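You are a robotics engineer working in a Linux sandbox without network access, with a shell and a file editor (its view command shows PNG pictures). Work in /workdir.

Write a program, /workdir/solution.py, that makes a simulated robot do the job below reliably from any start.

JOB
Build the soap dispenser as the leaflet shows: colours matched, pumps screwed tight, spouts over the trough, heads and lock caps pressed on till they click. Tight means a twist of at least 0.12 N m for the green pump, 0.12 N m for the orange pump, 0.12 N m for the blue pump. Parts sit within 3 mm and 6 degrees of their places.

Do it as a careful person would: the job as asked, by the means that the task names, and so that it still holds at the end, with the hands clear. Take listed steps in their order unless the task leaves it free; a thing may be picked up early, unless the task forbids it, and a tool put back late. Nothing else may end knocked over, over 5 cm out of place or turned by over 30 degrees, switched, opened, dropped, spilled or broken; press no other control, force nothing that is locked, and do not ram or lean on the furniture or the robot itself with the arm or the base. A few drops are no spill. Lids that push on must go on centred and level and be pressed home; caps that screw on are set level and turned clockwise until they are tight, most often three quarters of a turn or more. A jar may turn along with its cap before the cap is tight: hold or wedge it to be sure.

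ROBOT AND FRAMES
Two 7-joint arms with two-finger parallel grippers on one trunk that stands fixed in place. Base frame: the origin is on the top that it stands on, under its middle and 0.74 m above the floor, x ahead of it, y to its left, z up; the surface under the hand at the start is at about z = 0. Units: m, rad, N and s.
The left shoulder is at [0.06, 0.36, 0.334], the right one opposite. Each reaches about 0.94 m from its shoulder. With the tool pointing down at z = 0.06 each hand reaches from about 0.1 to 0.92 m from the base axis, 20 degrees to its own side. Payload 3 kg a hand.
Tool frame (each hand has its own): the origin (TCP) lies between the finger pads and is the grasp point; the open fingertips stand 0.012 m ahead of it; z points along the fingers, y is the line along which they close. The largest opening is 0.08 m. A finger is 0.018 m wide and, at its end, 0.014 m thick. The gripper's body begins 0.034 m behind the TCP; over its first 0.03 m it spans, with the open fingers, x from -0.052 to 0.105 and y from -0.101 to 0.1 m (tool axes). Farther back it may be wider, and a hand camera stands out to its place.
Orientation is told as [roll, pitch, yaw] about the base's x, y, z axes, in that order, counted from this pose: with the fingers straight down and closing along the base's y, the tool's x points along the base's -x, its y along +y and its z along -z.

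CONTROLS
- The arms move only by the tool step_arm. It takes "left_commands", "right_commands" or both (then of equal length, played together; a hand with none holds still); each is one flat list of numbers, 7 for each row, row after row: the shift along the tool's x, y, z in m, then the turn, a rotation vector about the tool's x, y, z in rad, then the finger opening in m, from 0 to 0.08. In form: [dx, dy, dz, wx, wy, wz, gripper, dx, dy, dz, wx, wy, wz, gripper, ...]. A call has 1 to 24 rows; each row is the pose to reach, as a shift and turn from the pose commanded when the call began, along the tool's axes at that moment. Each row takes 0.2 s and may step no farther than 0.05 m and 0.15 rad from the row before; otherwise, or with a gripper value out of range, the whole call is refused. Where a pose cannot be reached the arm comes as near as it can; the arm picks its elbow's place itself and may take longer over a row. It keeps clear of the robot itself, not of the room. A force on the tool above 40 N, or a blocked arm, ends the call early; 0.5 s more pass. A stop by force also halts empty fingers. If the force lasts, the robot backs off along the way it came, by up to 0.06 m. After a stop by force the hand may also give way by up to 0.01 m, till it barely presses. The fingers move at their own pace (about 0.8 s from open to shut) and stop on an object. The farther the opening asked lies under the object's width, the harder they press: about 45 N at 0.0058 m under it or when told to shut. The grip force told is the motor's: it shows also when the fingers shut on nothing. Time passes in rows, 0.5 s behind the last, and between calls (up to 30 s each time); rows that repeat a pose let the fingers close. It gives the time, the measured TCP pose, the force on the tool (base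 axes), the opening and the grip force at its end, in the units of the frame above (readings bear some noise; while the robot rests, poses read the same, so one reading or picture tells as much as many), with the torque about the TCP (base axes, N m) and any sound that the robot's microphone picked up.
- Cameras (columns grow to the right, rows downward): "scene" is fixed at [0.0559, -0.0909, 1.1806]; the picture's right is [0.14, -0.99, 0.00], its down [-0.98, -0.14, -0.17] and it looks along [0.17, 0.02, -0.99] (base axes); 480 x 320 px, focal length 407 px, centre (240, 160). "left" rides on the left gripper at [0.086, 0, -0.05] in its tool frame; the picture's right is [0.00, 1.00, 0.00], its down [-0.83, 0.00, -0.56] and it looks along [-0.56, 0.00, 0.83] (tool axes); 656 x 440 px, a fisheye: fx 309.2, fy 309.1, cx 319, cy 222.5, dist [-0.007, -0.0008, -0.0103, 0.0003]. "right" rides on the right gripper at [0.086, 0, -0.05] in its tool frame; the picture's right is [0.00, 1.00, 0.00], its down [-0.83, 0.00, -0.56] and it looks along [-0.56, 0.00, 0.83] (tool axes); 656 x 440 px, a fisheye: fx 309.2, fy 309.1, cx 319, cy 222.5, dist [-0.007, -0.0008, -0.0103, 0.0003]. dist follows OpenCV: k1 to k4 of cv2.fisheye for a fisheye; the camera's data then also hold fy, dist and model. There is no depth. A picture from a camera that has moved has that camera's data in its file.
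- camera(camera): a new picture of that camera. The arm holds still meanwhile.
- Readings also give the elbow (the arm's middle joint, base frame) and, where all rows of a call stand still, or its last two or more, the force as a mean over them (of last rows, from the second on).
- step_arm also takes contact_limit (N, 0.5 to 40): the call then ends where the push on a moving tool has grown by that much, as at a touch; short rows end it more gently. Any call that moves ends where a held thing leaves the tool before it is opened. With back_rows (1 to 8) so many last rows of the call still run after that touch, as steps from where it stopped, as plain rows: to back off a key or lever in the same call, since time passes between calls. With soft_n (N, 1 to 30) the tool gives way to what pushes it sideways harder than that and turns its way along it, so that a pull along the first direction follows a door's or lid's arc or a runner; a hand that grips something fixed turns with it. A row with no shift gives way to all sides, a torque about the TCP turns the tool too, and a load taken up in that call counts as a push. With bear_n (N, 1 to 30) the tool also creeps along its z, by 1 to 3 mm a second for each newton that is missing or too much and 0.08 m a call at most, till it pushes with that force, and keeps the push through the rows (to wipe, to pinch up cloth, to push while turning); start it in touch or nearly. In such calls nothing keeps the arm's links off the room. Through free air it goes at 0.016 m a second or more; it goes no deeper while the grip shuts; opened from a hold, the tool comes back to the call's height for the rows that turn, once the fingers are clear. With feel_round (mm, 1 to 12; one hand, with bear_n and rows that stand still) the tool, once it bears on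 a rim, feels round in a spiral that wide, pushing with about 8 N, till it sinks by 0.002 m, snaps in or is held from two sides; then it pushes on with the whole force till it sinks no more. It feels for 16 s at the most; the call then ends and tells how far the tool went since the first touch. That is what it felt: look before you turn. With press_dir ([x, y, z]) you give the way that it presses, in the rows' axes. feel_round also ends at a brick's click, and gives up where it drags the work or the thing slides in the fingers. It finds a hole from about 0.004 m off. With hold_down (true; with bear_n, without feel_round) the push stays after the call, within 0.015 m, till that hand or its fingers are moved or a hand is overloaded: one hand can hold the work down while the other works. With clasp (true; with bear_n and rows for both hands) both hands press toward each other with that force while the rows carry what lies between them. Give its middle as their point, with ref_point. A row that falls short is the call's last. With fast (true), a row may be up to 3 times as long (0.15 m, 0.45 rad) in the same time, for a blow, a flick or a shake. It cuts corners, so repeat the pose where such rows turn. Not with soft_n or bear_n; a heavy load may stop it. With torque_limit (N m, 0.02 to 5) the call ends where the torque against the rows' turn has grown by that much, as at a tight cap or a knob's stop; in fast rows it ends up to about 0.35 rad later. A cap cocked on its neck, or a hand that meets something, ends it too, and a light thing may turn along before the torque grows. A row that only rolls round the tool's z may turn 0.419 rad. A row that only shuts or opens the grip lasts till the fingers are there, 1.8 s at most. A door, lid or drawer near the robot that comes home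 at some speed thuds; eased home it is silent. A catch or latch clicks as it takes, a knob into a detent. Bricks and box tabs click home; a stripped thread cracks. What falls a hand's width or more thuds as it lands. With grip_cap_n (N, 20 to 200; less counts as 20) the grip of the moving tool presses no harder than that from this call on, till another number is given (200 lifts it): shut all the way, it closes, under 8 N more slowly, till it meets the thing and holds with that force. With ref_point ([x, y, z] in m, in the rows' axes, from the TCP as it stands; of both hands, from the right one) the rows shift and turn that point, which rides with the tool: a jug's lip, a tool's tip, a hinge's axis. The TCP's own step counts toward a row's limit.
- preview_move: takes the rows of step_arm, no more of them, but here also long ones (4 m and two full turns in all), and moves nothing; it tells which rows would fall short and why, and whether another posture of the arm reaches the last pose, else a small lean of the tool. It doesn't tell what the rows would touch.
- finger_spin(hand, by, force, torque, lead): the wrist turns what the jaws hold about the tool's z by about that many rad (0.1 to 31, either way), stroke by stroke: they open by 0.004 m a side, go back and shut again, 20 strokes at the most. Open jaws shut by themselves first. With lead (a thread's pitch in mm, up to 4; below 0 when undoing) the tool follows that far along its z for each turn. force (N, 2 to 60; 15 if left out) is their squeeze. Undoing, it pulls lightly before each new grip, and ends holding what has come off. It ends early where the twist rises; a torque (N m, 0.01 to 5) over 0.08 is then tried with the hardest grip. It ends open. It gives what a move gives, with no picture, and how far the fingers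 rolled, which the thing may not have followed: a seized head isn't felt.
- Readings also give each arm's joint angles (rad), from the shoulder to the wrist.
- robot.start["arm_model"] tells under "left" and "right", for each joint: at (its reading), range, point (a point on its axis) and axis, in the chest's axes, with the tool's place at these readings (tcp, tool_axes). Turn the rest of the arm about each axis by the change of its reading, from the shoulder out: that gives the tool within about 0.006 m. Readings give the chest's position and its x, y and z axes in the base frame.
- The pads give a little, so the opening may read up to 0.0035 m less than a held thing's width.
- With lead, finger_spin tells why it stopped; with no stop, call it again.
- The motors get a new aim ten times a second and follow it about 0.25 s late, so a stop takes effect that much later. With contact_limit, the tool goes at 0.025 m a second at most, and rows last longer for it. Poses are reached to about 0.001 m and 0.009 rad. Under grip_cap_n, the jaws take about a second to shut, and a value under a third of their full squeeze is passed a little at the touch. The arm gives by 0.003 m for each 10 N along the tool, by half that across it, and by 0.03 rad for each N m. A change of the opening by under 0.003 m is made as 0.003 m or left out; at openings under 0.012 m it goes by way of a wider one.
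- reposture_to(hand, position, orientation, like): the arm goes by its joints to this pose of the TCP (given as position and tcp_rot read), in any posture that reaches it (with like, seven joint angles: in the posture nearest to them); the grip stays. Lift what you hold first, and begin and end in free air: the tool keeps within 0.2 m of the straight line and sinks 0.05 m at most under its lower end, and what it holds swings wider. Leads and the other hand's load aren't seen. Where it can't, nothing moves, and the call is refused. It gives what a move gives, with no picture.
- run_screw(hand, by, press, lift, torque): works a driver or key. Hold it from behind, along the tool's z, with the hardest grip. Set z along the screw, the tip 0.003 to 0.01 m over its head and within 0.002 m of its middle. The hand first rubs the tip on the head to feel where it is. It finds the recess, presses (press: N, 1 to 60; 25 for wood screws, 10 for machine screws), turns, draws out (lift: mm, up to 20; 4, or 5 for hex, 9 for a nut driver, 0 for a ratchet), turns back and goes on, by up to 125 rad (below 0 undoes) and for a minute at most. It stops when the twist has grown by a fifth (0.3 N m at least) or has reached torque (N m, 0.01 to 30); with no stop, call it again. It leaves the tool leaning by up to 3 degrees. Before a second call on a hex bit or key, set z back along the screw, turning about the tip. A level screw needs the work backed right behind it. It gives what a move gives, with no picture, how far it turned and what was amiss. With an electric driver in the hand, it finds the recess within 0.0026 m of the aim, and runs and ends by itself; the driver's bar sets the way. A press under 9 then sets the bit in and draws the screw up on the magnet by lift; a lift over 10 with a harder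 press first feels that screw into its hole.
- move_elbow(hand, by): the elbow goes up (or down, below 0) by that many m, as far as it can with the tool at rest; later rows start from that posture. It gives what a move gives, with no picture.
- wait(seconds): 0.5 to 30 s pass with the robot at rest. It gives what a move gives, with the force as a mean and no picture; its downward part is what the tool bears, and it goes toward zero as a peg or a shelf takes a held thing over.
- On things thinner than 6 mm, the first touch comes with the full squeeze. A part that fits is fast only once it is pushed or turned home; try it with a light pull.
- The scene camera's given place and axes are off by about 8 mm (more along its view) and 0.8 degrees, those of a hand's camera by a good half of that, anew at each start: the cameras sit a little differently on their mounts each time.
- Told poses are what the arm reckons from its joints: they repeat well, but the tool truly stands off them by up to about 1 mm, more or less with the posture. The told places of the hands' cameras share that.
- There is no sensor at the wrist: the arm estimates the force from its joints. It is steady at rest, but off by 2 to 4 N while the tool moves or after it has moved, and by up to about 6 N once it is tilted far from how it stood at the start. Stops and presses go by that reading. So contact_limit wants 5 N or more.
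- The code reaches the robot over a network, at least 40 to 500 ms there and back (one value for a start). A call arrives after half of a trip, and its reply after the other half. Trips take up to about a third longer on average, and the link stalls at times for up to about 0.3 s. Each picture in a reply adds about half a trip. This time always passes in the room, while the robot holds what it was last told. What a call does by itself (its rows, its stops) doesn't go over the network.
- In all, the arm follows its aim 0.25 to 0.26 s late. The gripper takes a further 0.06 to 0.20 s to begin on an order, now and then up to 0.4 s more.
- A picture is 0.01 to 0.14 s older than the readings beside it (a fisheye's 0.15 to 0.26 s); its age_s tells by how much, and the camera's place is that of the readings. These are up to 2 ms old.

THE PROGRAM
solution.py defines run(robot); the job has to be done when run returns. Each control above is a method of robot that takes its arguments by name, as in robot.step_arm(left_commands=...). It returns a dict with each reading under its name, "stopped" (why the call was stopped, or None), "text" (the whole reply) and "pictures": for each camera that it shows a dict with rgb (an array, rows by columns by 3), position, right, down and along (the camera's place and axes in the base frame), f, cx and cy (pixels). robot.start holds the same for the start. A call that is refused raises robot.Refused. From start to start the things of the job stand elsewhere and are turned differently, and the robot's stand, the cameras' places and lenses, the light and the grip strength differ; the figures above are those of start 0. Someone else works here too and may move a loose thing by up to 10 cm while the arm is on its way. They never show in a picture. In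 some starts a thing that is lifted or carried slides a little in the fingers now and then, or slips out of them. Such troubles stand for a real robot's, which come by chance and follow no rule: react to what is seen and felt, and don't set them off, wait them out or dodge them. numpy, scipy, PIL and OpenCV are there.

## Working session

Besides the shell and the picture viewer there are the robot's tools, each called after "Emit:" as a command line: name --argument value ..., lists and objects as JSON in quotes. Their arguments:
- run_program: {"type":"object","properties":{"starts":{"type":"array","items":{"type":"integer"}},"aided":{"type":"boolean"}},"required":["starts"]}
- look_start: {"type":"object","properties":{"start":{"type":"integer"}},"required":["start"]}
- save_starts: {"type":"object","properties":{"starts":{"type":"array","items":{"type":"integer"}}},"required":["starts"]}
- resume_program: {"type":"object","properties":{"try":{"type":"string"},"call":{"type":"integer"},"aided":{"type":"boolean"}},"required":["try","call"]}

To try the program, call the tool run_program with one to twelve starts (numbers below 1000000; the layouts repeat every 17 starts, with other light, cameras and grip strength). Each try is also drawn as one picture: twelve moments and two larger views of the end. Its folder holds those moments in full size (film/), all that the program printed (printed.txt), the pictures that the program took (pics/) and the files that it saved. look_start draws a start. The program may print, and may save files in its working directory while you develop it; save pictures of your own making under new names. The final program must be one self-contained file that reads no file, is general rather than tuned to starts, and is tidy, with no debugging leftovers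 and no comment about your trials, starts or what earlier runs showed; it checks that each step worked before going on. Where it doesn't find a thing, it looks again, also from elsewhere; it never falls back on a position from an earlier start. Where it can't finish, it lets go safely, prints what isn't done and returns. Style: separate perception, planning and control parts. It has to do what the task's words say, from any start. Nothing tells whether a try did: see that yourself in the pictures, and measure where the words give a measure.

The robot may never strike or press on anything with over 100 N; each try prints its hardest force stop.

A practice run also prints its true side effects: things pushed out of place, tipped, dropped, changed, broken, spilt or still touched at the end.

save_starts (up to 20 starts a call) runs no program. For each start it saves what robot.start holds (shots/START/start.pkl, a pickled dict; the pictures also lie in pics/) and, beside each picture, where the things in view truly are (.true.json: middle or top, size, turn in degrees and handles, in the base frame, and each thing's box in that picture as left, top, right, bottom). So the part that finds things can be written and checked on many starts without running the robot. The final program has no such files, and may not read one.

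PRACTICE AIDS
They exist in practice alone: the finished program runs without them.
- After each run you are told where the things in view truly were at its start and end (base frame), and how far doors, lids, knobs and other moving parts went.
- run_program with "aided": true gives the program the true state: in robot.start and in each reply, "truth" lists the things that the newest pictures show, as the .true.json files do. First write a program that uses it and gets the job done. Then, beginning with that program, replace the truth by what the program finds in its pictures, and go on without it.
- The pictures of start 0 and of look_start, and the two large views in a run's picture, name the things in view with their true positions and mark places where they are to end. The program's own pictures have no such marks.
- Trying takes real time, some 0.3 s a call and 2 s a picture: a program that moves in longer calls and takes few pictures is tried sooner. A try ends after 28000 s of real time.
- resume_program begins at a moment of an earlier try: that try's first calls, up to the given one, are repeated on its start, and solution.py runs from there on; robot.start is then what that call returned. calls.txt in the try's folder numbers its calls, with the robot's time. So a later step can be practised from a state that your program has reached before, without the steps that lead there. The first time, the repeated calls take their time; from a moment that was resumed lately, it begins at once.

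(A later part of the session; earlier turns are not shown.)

```bash
cd /workdir && wc -l src/*.py dev/*.py && cat mk.sh && cat src/a_geom.py
```

```text
   103 src/a_geom.py
   195 src/b_shape.py
   101 src/c_arm.py
   246 src/d_kit.py
   278 src/e_view.py
   353 src/f_find.py
   473 src/g_plan.py
   176 src/h_control.py
    84 src/i_scout.py
   272 src/j_job.py
   111 dev/b_shape_old.py
    44 dev/base.py
    14 dev/e1.py
    45 dev/e10.py
    16 dev/e11.py
    27 dev/e12.py
     9 dev/e13.py
    34 dev/e14.py
    21 dev/e15.py
    10 dev/e16.py
    54 dev/e17.py
     2 dev/e18.py
    17 dev/e19.py
    60 dev/e2.py
    24 dev/e3.py
    15 dev/e4.py
    31 dev/e5.py
    11 dev/e6.py
    32 dev/e7.py
    34 dev/e8.py
    63 dev/e9.py
    37 dev/exp_b.py
    24 dev/exp_slide.py
   110 dev/hook.py
    31 dev/stub0.py
  3157 total
#!/bin/sh
# usage: mk.sh [dev files...]
cd /workdir; { for f in src/*.py; do cat $f; printf '\n\n'; done; for f in "$@"; do cat $f; done; } > solution.py
"""Builds the three-bottle soap dispenser of the leaflet with two arms and their hand cameras.

Parts of the program: geometry, shapes of the kit, perception, planning, control, and the job itself.
All lengths are in metres, all poses are 4 x 4 matrices in the base frame unless said otherwise.
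"""
import copy
import functools
import itertools
import math
from dataclasses import dataclass, field, replace

import cv2
import numpy as np
from scipy import ndimage
from scipy.sparse import csgraph
from scipy.spatial.transform import Rotation

HANDS = ("left", "right")
OTHER = {"left": "right", "right": "left"}
COLOURS = ("green", "orange", "blue")
MM = 0.001
RANDOM = np.random.default_rng(0)


# ======================================================================================
# Geometry
# ======================================================================================

def pose(shift=(0, 0, 0), turn=(0, 0, 0)):
    """Pose from a shift and a rotation vector."""
    matrix = np.eye(4)
    matrix[:3, :3] = cv2.Rodrigues(np.array(turn, float))[0]
    matrix[:3, 3] = shift
    return matrix


def planar(x=0.0, y=0.0, z=0.0, yaw=0.0):
    return pose((x, y, z), (0, 0, yaw))


def inverse(matrix):
    result = np.eye(4)
    result[:3, :3] = matrix[:3, :3].T
    result[:3, 3] = -matrix[:3, :3].T @ matrix[:3, 3]
    return result


def apply(matrix, points):
    return np.asarray(points) @ matrix[:3, :3].T + matrix[:3, 3]


def shifted(matrix, shift):
    result = matrix.copy()
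    result[:3, 3] += shift
    return result


def raised(matrix, height):
    return shifted(matrix, (0, 0, height))


def turn_of(matrix):
    return Rotation.from_matrix(matrix[:3, :3]).as_rotvec()


def yaw_of(matrix):
    return math.atan2(matrix[1, 0], matrix[0, 0])


def tilt_of(matrix):
    return math.acos(min(1.0, matrix[2, 2]))


def wrap(angle, period=2 * math.pi):
    return (angle + period / 2) % period - period / 2


def distance(a, b):
    return float(np.linalg.norm(a[:3, 3] - b[:3, 3]))


def angle_between(a, b):
    return math.acos(max(-1.0, min(1.0, (np.sum(a[:3, :3] * b[:3, :3]) - 1) / 2)))


def between(a, b, shares):
    """The poses that lie the given shares of the straight way from a to b."""
    turn, shift = turn_of(inverse(a) @ b), b[:3, 3] - a[:3, 3]
    return [shifted(a @ pose(turn=share * turn), share * shift) for share in shares]


def spread(x=0.0, y=0.0, z=0.0, roll=0.0, pitch=0.0, yaw=0.0):
    """How far a pose may be off, in millimetres and degrees."""
    return np.r_[MM * np.array([x, y, z]), np.radians([roll, pitch, yaw])]


def unit(vectors):
    return vectors / (np.linalg.norm(vectors, axis=-1, keepdims=True) + 1e-12)


TOOL_DOWN = pose(turn=(0, math.pi, 0))
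```

```bash
cd /workdir && cat src/h_control.py
```

```text
# ======================================================================================
# Control: one hand's moves, grip and camera
# ======================================================================================

SWING = np.array([0.9] * 6 + [2.0])     # longest move of each joint in one call
TOUCH = 8                               # force that counts as a touch


class Trouble(Exception):
    """A step did not go as planned."""


def floats(values):
    return [float(value) for value in np.ravel(values)]


class Hand:
    """Drives one arm and keeps its latest readings."""

    def __init__(self, robot, world, name):
        self.robot, self.world, self.name = robot, world, name
        self.arm = ARMS[name]
        self.camera = None
        self.part, self.grip, self.held = None, None, None
        self._read(robot.start)
        self.aim = self.pose
        self.opening = min(WIDEST, self.width)

    def _read(self, reply):
        def reading(key):
            return reply[f"{self.name}_{key}"]

        self.pose = pose(reading("position"), Rotation.from_euler("xyz", reading("tcp_rot")).as_rotvec()) @ TOOL_DOWN
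        self.force, self.torque = np.array(reading("contact_force")), np.array(reading("torque"))
        self.width = reading("gripper_width")
        self.world.postures[self.name] = self.arm.from_readings(np.array(reading("joint angles")))
        self.stopped = reply.get("stopped")
        self.heard = reply.get("heard") or ""
        self.text = reply.get("text", "")
        self.short = "out of reach" in self.text
        if self.part:
            self.part.pose = self.pose @ self.held

    @property
    def posture(self):
        return self.world.postures[self.name]

    @property
    def boxes(self):
        return hand_boxes(self.width, self.part, self.held)

    def play(self, tools, **options):
        """Runs the tool through the poses, one row each. Tells whether it got to the end."""
        for first in range(0, len(tools), 24):
            steps = [inverse(self.aim) @ tool for tool in tools[first:first + 24]]
            rows = [[*step[:3, 3], *turn_of(step), self.opening] for step in steps]
            self._read(self.robot.step_arm(**{f"{self.name}_commands": floats(rows)}, **options))
            if self.stopped or self.short:
                self.aim = self.pose
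                return False
            self.aim = self.aim @ pose(steps[-1][:3, 3], turn_of(steps[-1]))
        return True

    def move(self, *tools, step=0.025, **options):
        return self.play(densely([self.aim, *tools], step, 0.12)[1:], **options)

    def open_to(self, opening):
        self.opening = opening
        return self.play([self.aim])

    def creep(self, *tools):
        """Moves on till the first touch. Tells whether there was none."""
        return self.move(*tools, step=0.008, contact_limit=TOUCH)

    def steer(self, tool, points):
        """Goes to the pose, and makes up for sticking joints till the points, which ride with the tool, are in line."""
        self.move(tool)
        for _ in range(3):
            if np.linalg.norm((apply(self.pose, points) - apply(tool, points))[:, :2], axis=1).max() < 0.5 * MM:
                break
            self.move(*between(self.aim, tool @ inverse(self.pose) @ self.aim, [0.6]))

    def bear(self, force, **options):
        """Pushes straight down for a second. Tells whether something clicked."""
        self.play([self.aim] * 5, bear_n=force, press_dir=floats(-self.aim[2, :3]), **options)
        self.aim = self.pose
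        return bool(self.heard)

    def withdraw(self, tools):
        """Goes on through those of the poses that lie above the tool."""
        higher = [tool for tool in tools if tool[2, 3] > self.pose[2, 3] + MM]
        return self.move(*higher)

    def spans(self, width):
        """Whether the shut fingers have something of that width between them."""
        return max(0.3 * width, width - 6 * MM) < self.width < width + 3 * MM

    def close_on(self, part, grip):
        """Shuts the fingers, which centre and square the part between them. Tells whether they hold it."""
        self.open_to(0)
        if self.spans(grip.width):
            lying = inverse(self.pose) @ part.pose
            held = shifted(inverse(grip.tool), (lying[:3, 3] - inverse(grip.tool)[:3, 3]) * (1, 0, 1))
            self.part, self.grip, self.held = part, grip, held if distance(held, inverse(grip.tool)) < 3 * MM else inverse(grip.tool)
            part.in_hand, part.on = True, None
        return part.in_hand

    def let_go(self):
        self.part.in_hand, self.part = False, None
        self.open_to(self.grip.open)

    def swing(self, posture, splits=2):
        """A straight move of the joints; one that is refused is tried again in halves."""
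        tool = self.arm.tool(posture)
        angles = Rotation.from_matrix((tool @ TOOL_DOWN)[:3, :3]).as_euler("xyz")
        try:
            self._read(self.robot.reposture_to(hand=self.name, position=floats(tool[:3, 3]), orientation=floats(angles),
                                               like=floats(self.arm.to_readings(posture))))
        except self.robot.Refused as refusal:
            if not splits:
                raise Trouble(f"the {self.name} arm refuses its path: {refusal}")
            self.swing((self.posture + posture) / 2, splits - 1)
            self.swing(posture, splits - 1)
        self.aim = self.pose if self.stopped else tool
        if self.stopped:
            raise Trouble(f"the {self.name} arm was stopped on its way: {self.stopped}")

    def travel(self, posture):
        """Goes to the posture round everything that is known, and over the clutter if it can."""
        for above in (CLUTTER, 0):
            space = Space(self.world, self.name, self.world.things, above, self.world.postures[OTHER[self.name]])
            path = space.path(posture, self.boxes)
            if path:
                break
        else:
            raise Trouble(f"the {self.name} arm finds no free path")
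        for goal in path:
            count = math.ceil(np.abs((goal - self.posture) / SWING).max())
            for stop in np.linspace(self.posture, goal, count + 1)[1:]:
                self.swing(stop)

    def rest(self, seconds=0.5):
        self._read(self.robot.wait(seconds=seconds))

    def look(self):
        self.rest()
        picture = self.robot.camera(camera=self.name)["pictures"][self.name]
        if self.camera is None:
            axes = Rotation.from_matrix(np.c_[picture["right"], picture["down"], picture["along"]])
            self.camera = Camera(inverse(self.pose) @ pose(picture["position"], axes.as_rotvec()), np.zeros(2))
        load = self.part and self.part.kind.shape.hull.at(self.held)
        return View(picture, self.pose, self.width, self.camera, arm_balls(self.world.postures), load)


class Crew:
    """Both hands. Only one of them is away from its parking posture at a time."""

    def __init__(self, robot, world):
        self.hands = {name: Hand(robot, world, name) for name in HANDS}

    def __iter__(self):
        return iter(self.hands.values())

    @property
    def loaded(self):
        return next((hand for hand in self if hand.part), None)

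    def park(self, names=HANDS):
        for name in names:
            if np.abs(self.hands[name].posture - PARK).max() > 0.05:
                self.hands[name].travel(PARK)

    def bring(self, name, posture):
        self.park([OTHER[name]])
        self.hands[name].travel(posture)
        return self.hands[name]
```

```bash
cd /workdir && cat src/i_scout.py src/j_job.py
```

```text
# ======================================================================================
# The job: getting to know the room and the things
# ======================================================================================

class Scout:
    """Takes the pictures that tell where the room and the things are."""

    def __init__(self, world, crew):
        self.world, self.crew = world, crew

    def views_from(self, stations):
        views = []
        for name, posture in stations:
            try:
                views.append(self.crew.bring(name, posture).look())
            except Trouble as trouble:
                print(f"a view is left out: {trouble}")
        return views

    def views_of(self, point, distances, count, hands=None):
        return self.views_from(vantages(self.world, hands or self.crew, point, distances, count))

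    def overview(self):
        return self.views_from([(name, posture) for name in HANDS for posture in (PEER, PARK)])

    def learn_room(self):
        """Raises the hands and finds the table, the walls and the leaflet from above."""
        world = self.world
        ahead, left = np.max([hand.pose[:2, 3] for hand in self.crew], 0) + 0.13
        world.room = Boxes.joined([blanket(0.28, beyond=0.42), walls(max(0.75, ahead), max(0.5, left))])
        for hand in self.crew:
            hand.move(raised(hand.aim, 0.1))
        self.crew.park()
        views = self.overview()
        for hand in self.crew:
            hand.camera.table_tint = table_tint([view for view in views if view.camera is hand.camera])
        world.table = Survey(views).table()
        world.leaflet.pose = find_leaflet(world, views)
        if world.leaflet.pose is not None:
            world.room = walls(*world.table[1])
        return views

    def calibrate(self, views):
        """Learns how each camera truly sits on its hand, from views all round the stand."""
        world = self.world
        for hand in self.crew:
            for _ in range(3):
                matches = survey_of(world, views).matches(world.stand, np.eye(4), 1)
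                if matches:
                    place = matches[0][1]
                    around = self.views_of(place[:3, 3] + (0, 0, 0.02), (0.27, 0.35), 8, [hand])
                    trials = [calibrate(world.stand, place @ planar(yaw=twin), around, [world.leaflet])
                              for twin in STAND.twins if around]
                    found, mount = max(trials, key=lambda trial: trial[0].support, default=(Fit(place, 0, 0), None))
                    if found.support > 0.65:
                        hand.camera.mount = mount
                        break
                views = self.overview()
            else:
                print(f"the {hand.name} camera stays as it was told")

    def survey(self):
        """Finds everything anew. Looks closer at what is in doubt, and elsewhere for what is missing."""
        world = self.world
        views = self.overview()
        if world.stand.pose is None:
            world.stand.pose = getattr(survey_of(world, views).find(world.stand), "pose", None)
        middle = np.mean(world.table, 0)[1] if world.stand.pose is None else world.stand.pose[1, 3]
        views += self.sweep((0.13, 0.42), middle + np.array([-0.39, -0.13, 0.13, 0.39]))
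        doubtful = locate(world, views)
        for sweep in (((0.02, 0.28, 0.55), (-0.52, -0.26, 0, 0.26, 0.52)), ((0.15, 0.4), (-0.65, -0.2, 0.2, 0.65))):
            if not doubtful:
                break
            for thing in doubtful:
                if thing.pose is not None:
                    views += self.views_of(thing.pose[:3, 3], (0.27, 0.35), 2)
            if any(thing.pose is None for thing in doubtful):
                views += self.sweep(sweep[0], middle + np.array(sweep[1]))
            doubtful = locate(world, views)
        return doubtful

    def sweep(self, xs, ys):
        stations = [station for x in xs for y in ys for station in vantages(self.world, self.crew, (x, y, 0), (0.35,), 1)]
        return self.views_from(sorted(stations, key=lambda station: (station[0], station[1][0])))
# ======================================================================================
# The job: building the dispenser
# ======================================================================================

ATTEMPTS = 7
GOES_ON = {PUMP: BOTTLE, HEAD: PUMP}
LEAD = 0.0032 / (2 * math.pi)                           # of a pump's thread, for each radian
TIGHT = 0.25                                            # twice what is asked: the reading of the twist is coarse


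def corrected(tools, first):
    """The poses, moved together so that they begin at first."""
    return [first @ inverse(tools[0]) @ tool for tool in tools]


def far_apart(a, b):
    return distance(a, b) > 8 * MM or angle_between(a, b) > 0.15


class Builder:
    """Carries out the steps of the leaflet and checks each of them."""

    def __init__(self, robot):
        self.world = World()
        self.crew = Crew(robot, self.world)
        self.scout = Scout(self.world, self.crew)

    def build(self):
        self.scout.calibrate(self.scout.learn_room())
        self.scout.survey()
        for part in self.world.parts:
            for _ in range(ATTEMPTS):
                try:
                    self.install(part)
                    break
                except Trouble as trouble:
                    print(f"{part}: {trouble}")
                    self.recover()
            else:
                return

    def install(self, part):
        for _ in range(6):
            if not part.seated:
                self.carry(part)
        if not part.seated:
            raise Trouble("it does not get to its seat")
        if not part.done:
            self.screw(part) if part.kind is PUMP else self.tap_home(part)

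    def recover(self):
        """Takes note of a part that has left the fingers, and looks at everything anew."""
        hand = self.crew.loaded
        if hand and not hand.spans(hand.grip.width):
            hand.part.pose = planar(*hand.part.pose[:2, 3], 0, yaw_of(hand.part.pose)) @ hand.part.kind.rests[0]
            hand.let_go()
        for hand in self.crew:
            if not hand.part:
                hand.open_to(WIDEST)
        self.scout.survey()

    def carry(self, part):
        """One carry that brings the part nearer to its seat."""
        world, hand = self.world, self.crew.loaded
        if world.stand.pose is None or part.pose is None:
            raise Trouble("it is nowhere to be seen")
        if hand:
            self.put(placing(world, hand.part, hand.name, hand.grip, hand.held, hand.part is part))
        else:
            way = next_transfer(world, part)
            if not way:
                raise Trouble("no hand can get at it")
            if self.take(way):
                self.put(way)

    def take(self, way):
        """Picks the part up. Tells whether it did: one that is not quite where it was thought to be needs a new plan."""
        world, part = self.world, way.part
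        try:
            hand = self.crew.bring(way.hand, way.take.posture)
        except Trouble:
            part.failed.add((way.hand, way.grip))
            raise
        hand.open_to(WIDEST)
        believed, views = part.pose, [hand.look()]
        if part.on:
            sighted(world, part.on, views)
        if not sighted(world, part, views):
            raise Trouble(f"the {part} is not where it was")
        if far_apart(part.pose, believed):
            return False
        hand.open_to(way.grip.open)
        tools = [part.pose @ inverse(believed) @ tool for tool in way.take.tools]
        try:
            if not hand.creep(*tools[-1:1:-1]):
                raise Trouble("something is in the way")
            views.append(hand.look())
            if not confirm(world, part, views, 1):
                raise Trouble(f"the {part} is not where it was")
            tools = [part.pose @ inverse(believed) @ tool for tool in way.take.tools]
            if not hand.creep(tools[1], tools[0]):
                raise Trouble("something is in the way")
            if not hand.close_on(part, way.grip):
                hand.open_to(way.grip.open)
                raise Trouble("the fingers missed it")
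        except Trouble:
            part.failed.add((way.hand, way.grip))
            raise
        finally:
            lifted = hand.withdraw(tools)
        if not lifted or not hand.spans(way.grip.width):
            raise Trouble("it did not come up with the hand")
        return True

    def aim(self, hand, way, closely):
        """Looks at the part in the fingers and at its seat. Gives the part's place and the tool's pose for it."""
        world, part, view = self.world, way.part, hand.look()
        if not hand.spans(hand.grip.width):
            raise Trouble("it has slipped out")
        hand.held = fit_in_hand(world, part, hand.held, view).pose
        place = way.leave.place
        if way.seats:
            if not (confirm(world, world.stand, [view], 1) if closely else
                    sighted(world, world.stand, [self.look_past_bar(hand) if part.kind is BAR else view])):
                raise Trouble("the stand is not where it was")
            place = min(alike(part, world.goal(part)), key=lambda goal: angle_between(goal, way.leave.place))
            if closely and part.kind in GOES_ON:
                below = world.part(GOES_ON[part.kind], part.colour)
                confirm(world, below, [view], 0.7)
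                place[:2, 3] = below.pose[:2, 3]
        return place, place @ inverse(hand.held)

    def look_past_bar(self, hand):
        """The bar in the hand hides the stand, unless the hand steps aside."""
        space, here = Space(self.world, hand.name, self.world.things), hand.aim
        for side in (0.06, -0.06, 0):
            aside = shifted(here, side * self.world.stand.pose[:3, 1])
            if space.gap(hand.boxes, [aside])[0] > 0.01 and space.course([here, aside], hand.boxes, hand.posture[None]):
                break
        hand.move(aside)
        return hand.look()

    def put(self, way):
        """Brings the part in the hand to its place and lets go of it, unless that needs a new plan."""
        world, part, kind = self.world, way.part, way.part.kind
        if not way.leave:
            raise Trouble(f"there is no room to set the {part} down")
        hand = self.crew.bring(way.hand, way.leave.posture)
        place, tool = self.aim(hand, way, closely=False)
        if far_apart(tool, way.leave.tools[0]):
            return
        tools = corrected(way.leave.tools, tool)
        above = min(kind.entry, 0.021) + 0.004 if way.seats else 0.008
        try:
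            if not hand.creep(*tools[-1:0:-1], raised(tool, above)):
                above = hand.pose[2, 3] - tool[2, 3] + 0.004
                if above > kind.entry + 0.016 or not hand.move(raised(tool, above)):
                    raise Trouble("something is in the way")
            place, tool = self.aim(hand, way, closely=True)
            tools = corrected(tools, tool)
            low, high = kind.shape.outline.bounds()
            hand.steer(raised(tool, above), apply(hand.held, [(low[0, 0], 0, 0), (high[0, 0], 0, 0)]))
            hand.move(raised(hand.aim, -above - 0.005), step=0.004, contact_limit=TOUCH)
            if way.seats:
                self.seat(hand, place)
            hand.let_go()
            part.pose, part.on = place, world.stand if way.seats else None
            part.failed.clear()
        finally:
            hand.withdraw(tools)
        hand.open_to(WIDEST)
        if not way.seats and not sighted(world, part, [hand.look()]):
            raise Trouble(f"the {part} did not stay as it was set down")

    def seat(self, hand, place):
        """Makes sure that the part, which has just touched down, is in its seat, and presses it home if it clicks in."""
        part = hand.part

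        def height():
            return part.pose[2, 3] - part.seat[2, 3] - part.kind.proud

        if not hand.spans(hand.grip.width):
            raise Trouble("it has slipped out")
        rim = min(part.kind.entry - part.kind.proud, 0.012) - 0.0012
        if height() > min(0.003, 0.6 * rim):
            hand.bear(10, feel_round=4)
            if height() > 0.6 * rim:
                raise Trouble("it does not go into its seat")
        if part.kind in (CAP, HEAD):
            part.fast = any(hand.bear(force) for force in (15, 22, 30, 30))

    def work_on(self, part, height, opening, sweeps):
        """Brings a hand over a seated part. Gives the hand, the tool's poses from its work upward, and its sweep."""
        world = self.world
        plan = stance(world, part, height, opening, sweeps)
        if not plan:
            raise Trouble("no hand can get at it")
        hand = self.crew.bring(plan.hand, plan.posture)
        hand.open_to(WIDEST)
        believed, views = world.stand.pose, [hand.look()]
        if not sighted(world, world.stand, views) or far_apart(world.stand.pose, believed):
            raise Trouble("the stand is not where it was")
        found = fit(part, raised(world.goal(part), part.kind.proud / 2), views, spread(0.7, 0.7, 3), world.besides(part))
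        if found.support < LIKELY:
            part.on = None
            raise Trouble("it is not on its seat")
        tool = world.stand.pose @ inverse(believed) @ plan.tools[0]
        tool[:2, 3] = found.pose[:2, 3]
        hand.open_to(opening)
        return hand, corrected(plan.tools, tool), plan.sweep

    def tap_home(self, part):
        """Presses a cap or a head home with the shut fingertips."""
        top = part.kind.shape.outline.bounds()[1][0, 2]
        hand, tools, _ = self.work_on(part, top + FINGER_AHEAD, 0, [0])
        hand.creep(raised(tools[0], -0.003))
        for depth in (0.006, 0.009, 0.012):
            part.fast = hand.pose[2, 3] < tools[0][2, 3] + 0.002 or "snap" in hand.heard
            if not part.fast:
                hand.move(raised(hand.pose, -depth), step=0.002)
        hand.withdraw(tools)
        if not part.fast:
            raise Trouble("it does not click home")

    def screw(self, pump):
        """Turns the pump clockwise, stroke by stroke, till the twist is high and stays so."""
        opening = 0.042
        hand, tools, sweep = self.work_on(pump, 0.019, opening, [0.9, 0.6, 0.35])
        stroke = [tools[0] @ planar(z=LEAD * turn, yaw=turn - sweep) for turn in np.linspace(0, 2 * sweep, 2 + int(13 * sweep))]
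        turned = 0.0
        try:
            hand.move(raised(stroke[0], 0.04))
            while not pump.fast:
                if turned > 25:
                    raise Trouble("it turns without getting tight")
                if not hand.creep(stroke[0]):
                    raise Trouble("something is in the way")
                hand.open_to(0)
                if not hand.spans(pump.kind.grips[0].width):
                    raise Trouble("the fingers missed it")
                slack = hand.torque[2]
                ended = hand.play(stroke[1:], torque_limit=0.2)
                turned += angle_between(stroke[0], hand.pose)
                if not ended:
                    hand.play([hand.aim @ planar(yaw=0.1)] * 3)
                    pump.fast = hand.torque[2] - slack > TIGHT
                hand.open_to(opening)
                hand.move(stroke[0] if not pump.fast else hand.aim)
        finally:
            hand.open_to(opening)
            hand.withdraw([raised(hand.aim, 0.06)])

    def finish(self):
        """Leaves nothing in the hands, takes them out of the way and tells what is not done."""
        hand = self.crew.loaded
        try:
            if hand:
                self.put(placing(self.world, hand.part, hand.name, hand.grip, hand.held, False))
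            self.crew.park()
        except Trouble as trouble:
            print(trouble)
        missing = [str(part) for part in self.world.parts if not part.done]
        print("not done: " + ", ".join(missing) if missing else "the dispenser is built")


def run(robot):
    builder = Builder(robot)
    try:
        builder.build()
    except (Trouble, robot.Refused) as trouble:
        print(trouble)
    builder.finish()
```

```bash
cd /workdir && cat src/b_shape.py src/c_arm.py
```

```text
class Boxes:
    """A batch of oriented boxes."""

    def __init__(self, poses, halves):
        self.poses = np.asarray(poses, float)
        self.halves = np.broadcast_to(halves, self.poses.shape[:-2] + (3,))

    @classmethod
    def spanning(cls, spans):
        """Boxes along the axes, each given by its ranges in x, y and z."""
        spans = np.array(spans, float).reshape(-1, 3, 2)
        poses = np.tile(np.eye(4), (len(spans), 1, 1))
        poses[:, :3, 3] = spans.mean(2)
        return cls(poses, np.ptp(spans, axis=2) / 2)

    @classmethod
    def joined(cls, batches):
        return cls(np.concatenate([batch.poses for batch in batches]),
                   np.concatenate([batch.halves for batch in batches]))

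    def __getitem__(self, index):
        return Boxes(self.poses[index], self.halves[index])

    def at(self, poses):
        """The boxes carried to a pose, or to each of many."""
        return Boxes(poses[..., None, :, :] @ self.poses, self.halves)

    def grown(self, margin):
        return Boxes(self.poses, self.halves + margin)

    def corners(self):
        local = np.array(list(itertools.product((-1, 1), repeat=3))) * self.halves[:, None]
        return local @ self.poses[:, :3, :3].swapaxes(1, 2) + self.poses[:, None, :3, 3]

    def bounds(self):
        reach = (np.abs(self.poses[..., :3, :3]) @ self.halves[..., None])[..., 0]
        return self.poses[..., :3, 3] - reach, self.poses[..., :3, 3] + reach

    def gaps_to_points(self, points):
        """Distance of each point from each box; the boxes are on the last axis."""
        local = (points[..., None, :, :] - self.poses[..., None, :3, 3]) @ self.poses[..., :3, :3]
        return np.linalg.norm(np.maximum(np.abs(local) - self.halves[..., None, :], 0), axis=-1).swapaxes(-1, -2)

    def gaps_to(self, others, enough):
        """Least gap between each of these boxes and the others, by separating axes; capped at enough."""
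        mine = Boxes(self.poses.reshape(-1, 4, 4), self.halves.reshape(-1, 3))
        (low, high), (other_low, other_high) = mine.bounds(), others.bounds()
        near = np.flatnonzero(np.all((other_low < high.max(0) + enough) & (other_high > low.min(0) - enough), 1))
        i, j = np.nonzero(np.all((other_low[near] < high[:, None] + enough)
                                 & (other_high[near] > low[:, None] - enough), 2))
        a, b = mine[i], others[near[j]]
        axes_a, axes_b = a.poses[:, :3, :3], b.poses[:, :3, :3]
        crossed = np.cross(axes_a[..., None], axes_b[:, :, None], axis=1).reshape(-1, 3, 9)
        axes = unit(np.concatenate([axes_a, axes_b, crossed], 2).swapaxes(1, 2))
        apart = (np.abs(axes @ (b.poses[:, :3, 3:] - a.poses[:, :3, 3:]))
                 - np.abs(axes @ axes_a) @ a.halves[..., None] - np.abs(axes @ axes_b) @ b.halves[..., None])[..., 0]
        gaps = np.full(len(low), enough, float)
        np.minimum.at(gaps, i, np.where(np.linalg.norm(axes, axis=2) > 0.5, apart, -1).max(1, initial=-1))
        return gaps.reshape(self.poses.shape[:-2])

    def depths(self, eye, rays):
        """How far each ray runs from the eye to the first box, and whether it comes in through a top face."""
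        axes = self.poses[:, :3, :3]
        start = np.einsum("bij,bi->bj", axes, eye - self.poses[:, :3, 3])[:, :, None]
        pace = 1 / (axes.swapaxes(1, 2) @ rays.T + 1e-12)
        middle, half = -start * pace, self.halves[:, :, None] * np.abs(pace)
        enter = middle - half
        near = enter.max(1)
        return near, (middle + half).min(1), enter[:, 2] >= near


class Shape:
    """A rigid thing of boxes and upright cylinders, with the edges that show in a picture. Built in millimetres."""

    def __init__(self, spacing=2.0):
        self.spacing = spacing * MM
        self.spans = []
        self.cylinders = []
        self.holes = []
        self.plain = []
        self.points = np.zeros((0, 3))
        self.tangents = np.zeros((0, 3))

    def _add(self, points, tangents):
        self.points = np.vstack([self.points, points])
        self.tangents = np.vstack([self.tangents, tangents])

    def line(self, a, b):
        a, b = MM * np.array(a), MM * np.array(b)
        count = max(3, round(np.linalg.norm(b - a) / self.spacing))
        share = (np.arange(count)[:, None] + 1) / (count + 1)
        self._add(a + share * (b - a), np.tile(unit(b - a), (count, 1)))

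    def circle(self, x, y, z, radius):
        count = max(16, round(2 * math.pi * radius * MM / self.spacing))
        angles = np.arange(count) * 2 * math.pi / count
        cos, sin, zero = np.cos(angles), np.sin(angles), np.zeros(count)
        self._add(MM * np.c_[x + radius * cos, y + radius * sin, zero + z], np.c_[-sin, cos, zero])

    def rectangle(self, x, y, z, length, width):
        corners = [(x + i * length / 2, y + j * width / 2, z) for i, j in ((1, 1), (-1, 1), (-1, -1), (1, -1))]
        for a, b in zip(corners, corners[1:] + corners[:1]):
            self.line(a, b)
        return corners

    def solid(self, x, y, low, high, length, width):
        self.spans.append(MM * np.array([(x - length / 2, x + length / 2), (y - width / 2, y + width / 2), (low, high)]))
        return self

    def box(self, x, y, low, high, length, width):
        for a, b in zip(self.rectangle(x, y, low, length, width), self.rectangle(x, y, high, length, width)):
            self.line(a, b)
        return self.solid(x, y, low, high, length, width)

    def frame(self, x, y, low, high, length, width, wall):
        """Four walls round an opening of the given length and width."""
        for side in (-1, 1):
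            self.solid(x + side * (length + wall) / 2, y, low, high, wall, width + 2 * wall)
            self.solid(x, y + side * (width + wall) / 2, low, high, length, wall)
        self.rectangle(x, y, high, length, width)
        self.rectangle(x, y, high, length + 2 * wall, width + 2 * wall)
        return self

    def cylinder(self, x, y, low, high, radius, foot=True, plain=False):
        """An upright cylinder; a plain one does not have the colour of the thing."""
        self.cylinders.append(MM * np.array([x, y, radius, low, high]))
        self.plain.append(plain)
        for z in (low, high)[not foot:]:
            self.circle(x, y, z, radius)
        return self

    def hole(self, x, y, low, high, radius):
        self.holes.append(MM * np.array([x, y, radius, low]))
        self.circle(x, y, high, radius)
        return self

    def boxes(self):
        return Boxes.spanning(self.spans)

    def hull(self):
        """Boxes that cover the whole thing."""
        return Boxes.spanning(self.spans + [((x - r, x + r), (y - r, y + r), (low, high))
                                            for x, y, r, low, high in self.cylinders])

    def outline(self):
        """One box round the whole thing."""
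        low, high = self.hull.bounds()
        return Boxes.spanning(np.c_[low.min(0), high.max(0)])

    def edges(self, eye):
        """Edge points and their tangents as seen from eye, the flanks of the cylinders included."""
        points, tangents = [self.points], [self.tangents]
        for x, y, radius, low, high in self.cylinders:
            away = math.hypot(eye[0] - x, eye[1] - y)
            if away > 1.3 * radius:
                count = max(1, round((high - low) / self.spacing))
                heights = low + (np.arange(count) + 0.5) * (high - low) / count
                for side in (-1, 1):
                    angle = math.atan2(eye[1] - y, eye[0] - x) + side * math.acos(radius / away)
                    foot = (x + radius * math.cos(angle), y + radius * math.sin(angle))
                    points.append(np.c_[np.tile(foot, (count, 1)), heights])
                    tangents.append(np.tile((0.0, 0.0, 1.0), (count, 1)))
        return np.vstack(points), np.vstack(tangents)

    def cast(self, eye, rays):
        """Depth of the first surface that each ray meets, whether it faces up and whether it has the thing's colour."""
        def within_circle(x, y, radius):
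            dx, dy = eye[0] - x, eye[1] - y
            a = rays[:, 0] ** 2 + rays[:, 1] ** 2 + 1e-12
            b = dx * rays[:, 0] + dy * rays[:, 1]
            square = b * b - a * (dx * dx + dy * dy - radius * radius)
            root = np.sqrt(np.maximum(square, 0))
            return np.where(square > 0, (-b - root) / a, np.inf), np.where(square > 0, (-b + root) / a, -np.inf)

        def at_height(z):
            return (z - eye[2]) / (rays[:, 2] + 1e-12)

        crossings = [self.boxes.depths(eye, rays)]
        for x, y, radius, low, high in self.cylinders:
            enter, leave = within_circle(x, y, radius)
            first, last = np.sort([at_height(low), at_height(high)], axis=0)
            crossings.append((np.maximum(enter, first), np.minimum(leave, last), first >= enter))
        near, far, on_top = (np.vstack(column) for column in zip(*crossings))
        for x, y, radius, low in self.holes:
            enter, leave = within_circle(x, y, radius)
            leave = np.minimum(leave, np.where(at_height(low) > 0, at_height(low), np.inf))
            inside = (enter < near) & (near < leave)
            near, on_top = np.where(inside, leave, near), on_top & ~inside
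        near = np.where((near < far) & (near > 0), near, np.inf)
        first, each = near.argmin(0), np.arange(len(rays))
        hit = np.isfinite(near[first, each])
        return near[first, each], hit & on_top[first, each], hit & ~np.array([False] * len(self.spans) + self.plain)[first]
# ======================================================================================
# Arm kinematics
# ======================================================================================

class Arm:
    """Kinematics of one seven-joint arm. Postures are arrays whose last axis holds the joint angles."""

    OFFSETS = (0, 0, 0, 0.0825, -0.0825, 0, 0.088)
    LENGTHS = (0.333, 0, 0.316, 0, 0.384, 0, 0)
    TWISTS = (0, -1, 1, 1, -1, 1, 1)
    READING_RANGE = np.array([(-2.862, -1.728, -2.862, 0.105, -2.862, -0.576, -3.647),
                              (2.862, 1.728, 2.862, 3.037, 2.862, 3.124, 2.077)])
    TOOL = planar(z=0.207, yaw=0.75 * math.pi)
    ZERO = np.array([0, 0, 0, 0, 0, math.pi, math.pi / 4])

    def __init__(self, hand):
        self.hand = hand
        self.side = 1 if hand == "left" else -1
        self.base = planar(0.06, 0.36 * self.side, 0.001)
        self.signs = np.array([-self.side, 1, -self.side, -1, -self.side, -1, -self.side])
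        self.low, self.high = np.sort(self.from_readings(self.READING_RANGE), axis=0)
        self.links = [pose((a, 0, 0), (twist * math.pi / 2, 0, 0)) @ planar(z=d)
                      for a, d, twist in zip(self.OFFSETS, self.LENGTHS, self.TWISTS)]

    def from_readings(self, readings):
        return self.signs * readings + self.ZERO

    def to_readings(self, posture):
        return self.signs * (posture - self.ZERO)

    def _joint(self, index, angles):
        turn = np.zeros(np.shape(angles) + (4, 4))
        turn[..., 0, 0] = turn[..., 1, 1] = np.cos(angles)
        turn[..., 1, 0] = np.sin(angles)
        turn[..., 0, 1] = -turn[..., 1, 0]
        turn[..., 2, 2] = turn[..., 3, 3] = 1
        return self.links[index] @ turn

    def frames(self, postures):
        """Poses of the base, the seven links and the tool."""
        frames = [np.broadcast_to(self.base, postures.shape[:-1] + (4, 4))]
        for index in range(7):
            frames.append(frames[-1] @ self._joint(index, postures[..., index]))
        return np.stack(frames + [frames[-1] @ self.TOOL], -3)

    def tool(self, postures):
        return self.frames(postures)[..., -1, :, :]

    def slack(self, postures):
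        """Distance of the joints from their nearest limit."""
        return np.minimum(postures - self.low, self.high - postures).min(-1)

    def postures(self, tool, samples=120):
        """A spread of all postures that reach the tool pose, in closed form for each angle of the last joint."""
        q7 = np.linspace(self.low[6], self.high[6], samples)
        wrist = inverse(self.base) @ tool @ inverse(self.TOOL) @ np.linalg.inv(self._joint(6, q7))
        shoulder = np.einsum("nij,ni->nj", wrist[:, :3, :3], (0, 0, self.LENGTHS[0]) - wrist[:, :3, 3])
        offset, upper, lower = self.OFFSETS[3], self.LENGTHS[2], self.LENGTHS[4]
        a, b = math.hypot(upper, offset), math.hypot(lower, offset)
        with np.errstate(invalid="ignore"):
            q4 = (np.arccos((a * a + b * b - np.sum(shoulder ** 2, 1)) / (2 * a * b)) - math.pi
                  - math.atan2(offset, upper) - math.atan2(offset, lower))
            across = offset - offset * np.cos(q4) - upper * np.sin(q4)
            along = -lower + offset * np.sin(q4) - upper * np.cos(q4)
            spread = np.arccos(along / np.hypot(shoulder[:, 0], shoulder[:, 1]))
        found = []
        for sign in (-1, 1):
            q6 = (np.arctan2(shoulder[:, 0], shoulder[:, 1]) + sign * spread) % (2 * math.pi)
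            forward = shoulder[:, 0] * np.cos(q6) - shoulder[:, 1] * np.sin(q6)
            q5 = np.arctan2(shoulder[:, 2] / across, forward / across)
            forearm = self._joint(3, q4) @ self._joint(4, q5) @ self._joint(5, q6)
            turn = wrist[:, :3, :3] @ forearm[:, :3, :3].transpose(0, 2, 1)
            for flip in (-1, 1):
                q1 = np.arctan2(flip * turn[:, 1, 2], flip * turn[:, 0, 2])
                q2 = flip * np.arccos(np.clip(turn[:, 2, 2], -1, 1))
                q3 = np.arctan2(flip * turn[:, 2, 1], -flip * turn[:, 2, 0])
                found.append(np.c_[q1, q2, q3, q4, q5, q6, q7])
        found = np.vstack(found)
        return found[self.slack(found) > 0]

    def jacobian(self, frames):
        axes, points = frames[..., 1:8, :3, 2], frames[..., 1:8, :3, 3]
        swing = np.cross(axes, frames[..., 8:, :3, 3] - points)
        return np.concatenate([swing, axes], -1).swapaxes(-1, -2)

    def follow(self, postures, tool):
        """The nearest postures that reach a tool pose close by, and which of them got there."""
        for _ in range(5):
            frames = self.frames(postures)
            now = frames[..., -1, :, :]
            error = np.concatenate([tool[:3, 3] - now[..., :3, 3],
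                                    np.cross(now[..., :3, :3], tool[:3, :3], axis=-2).sum(-1) / 2], -1)
            if np.abs(error).max() < 1e-5:
                break
            jacobian = self.jacobian(frames)
            square = jacobian @ jacobian.swapaxes(-1, -2) + 1e-5 * np.eye(6)
            postures = postures + (jacobian.swapaxes(-1, -2) @ np.linalg.solve(square, error[..., None]))[..., 0]
        return postures, np.abs(error).max(-1) < 1e-3


ARMS = {hand: Arm(hand) for hand in HANDS}
```

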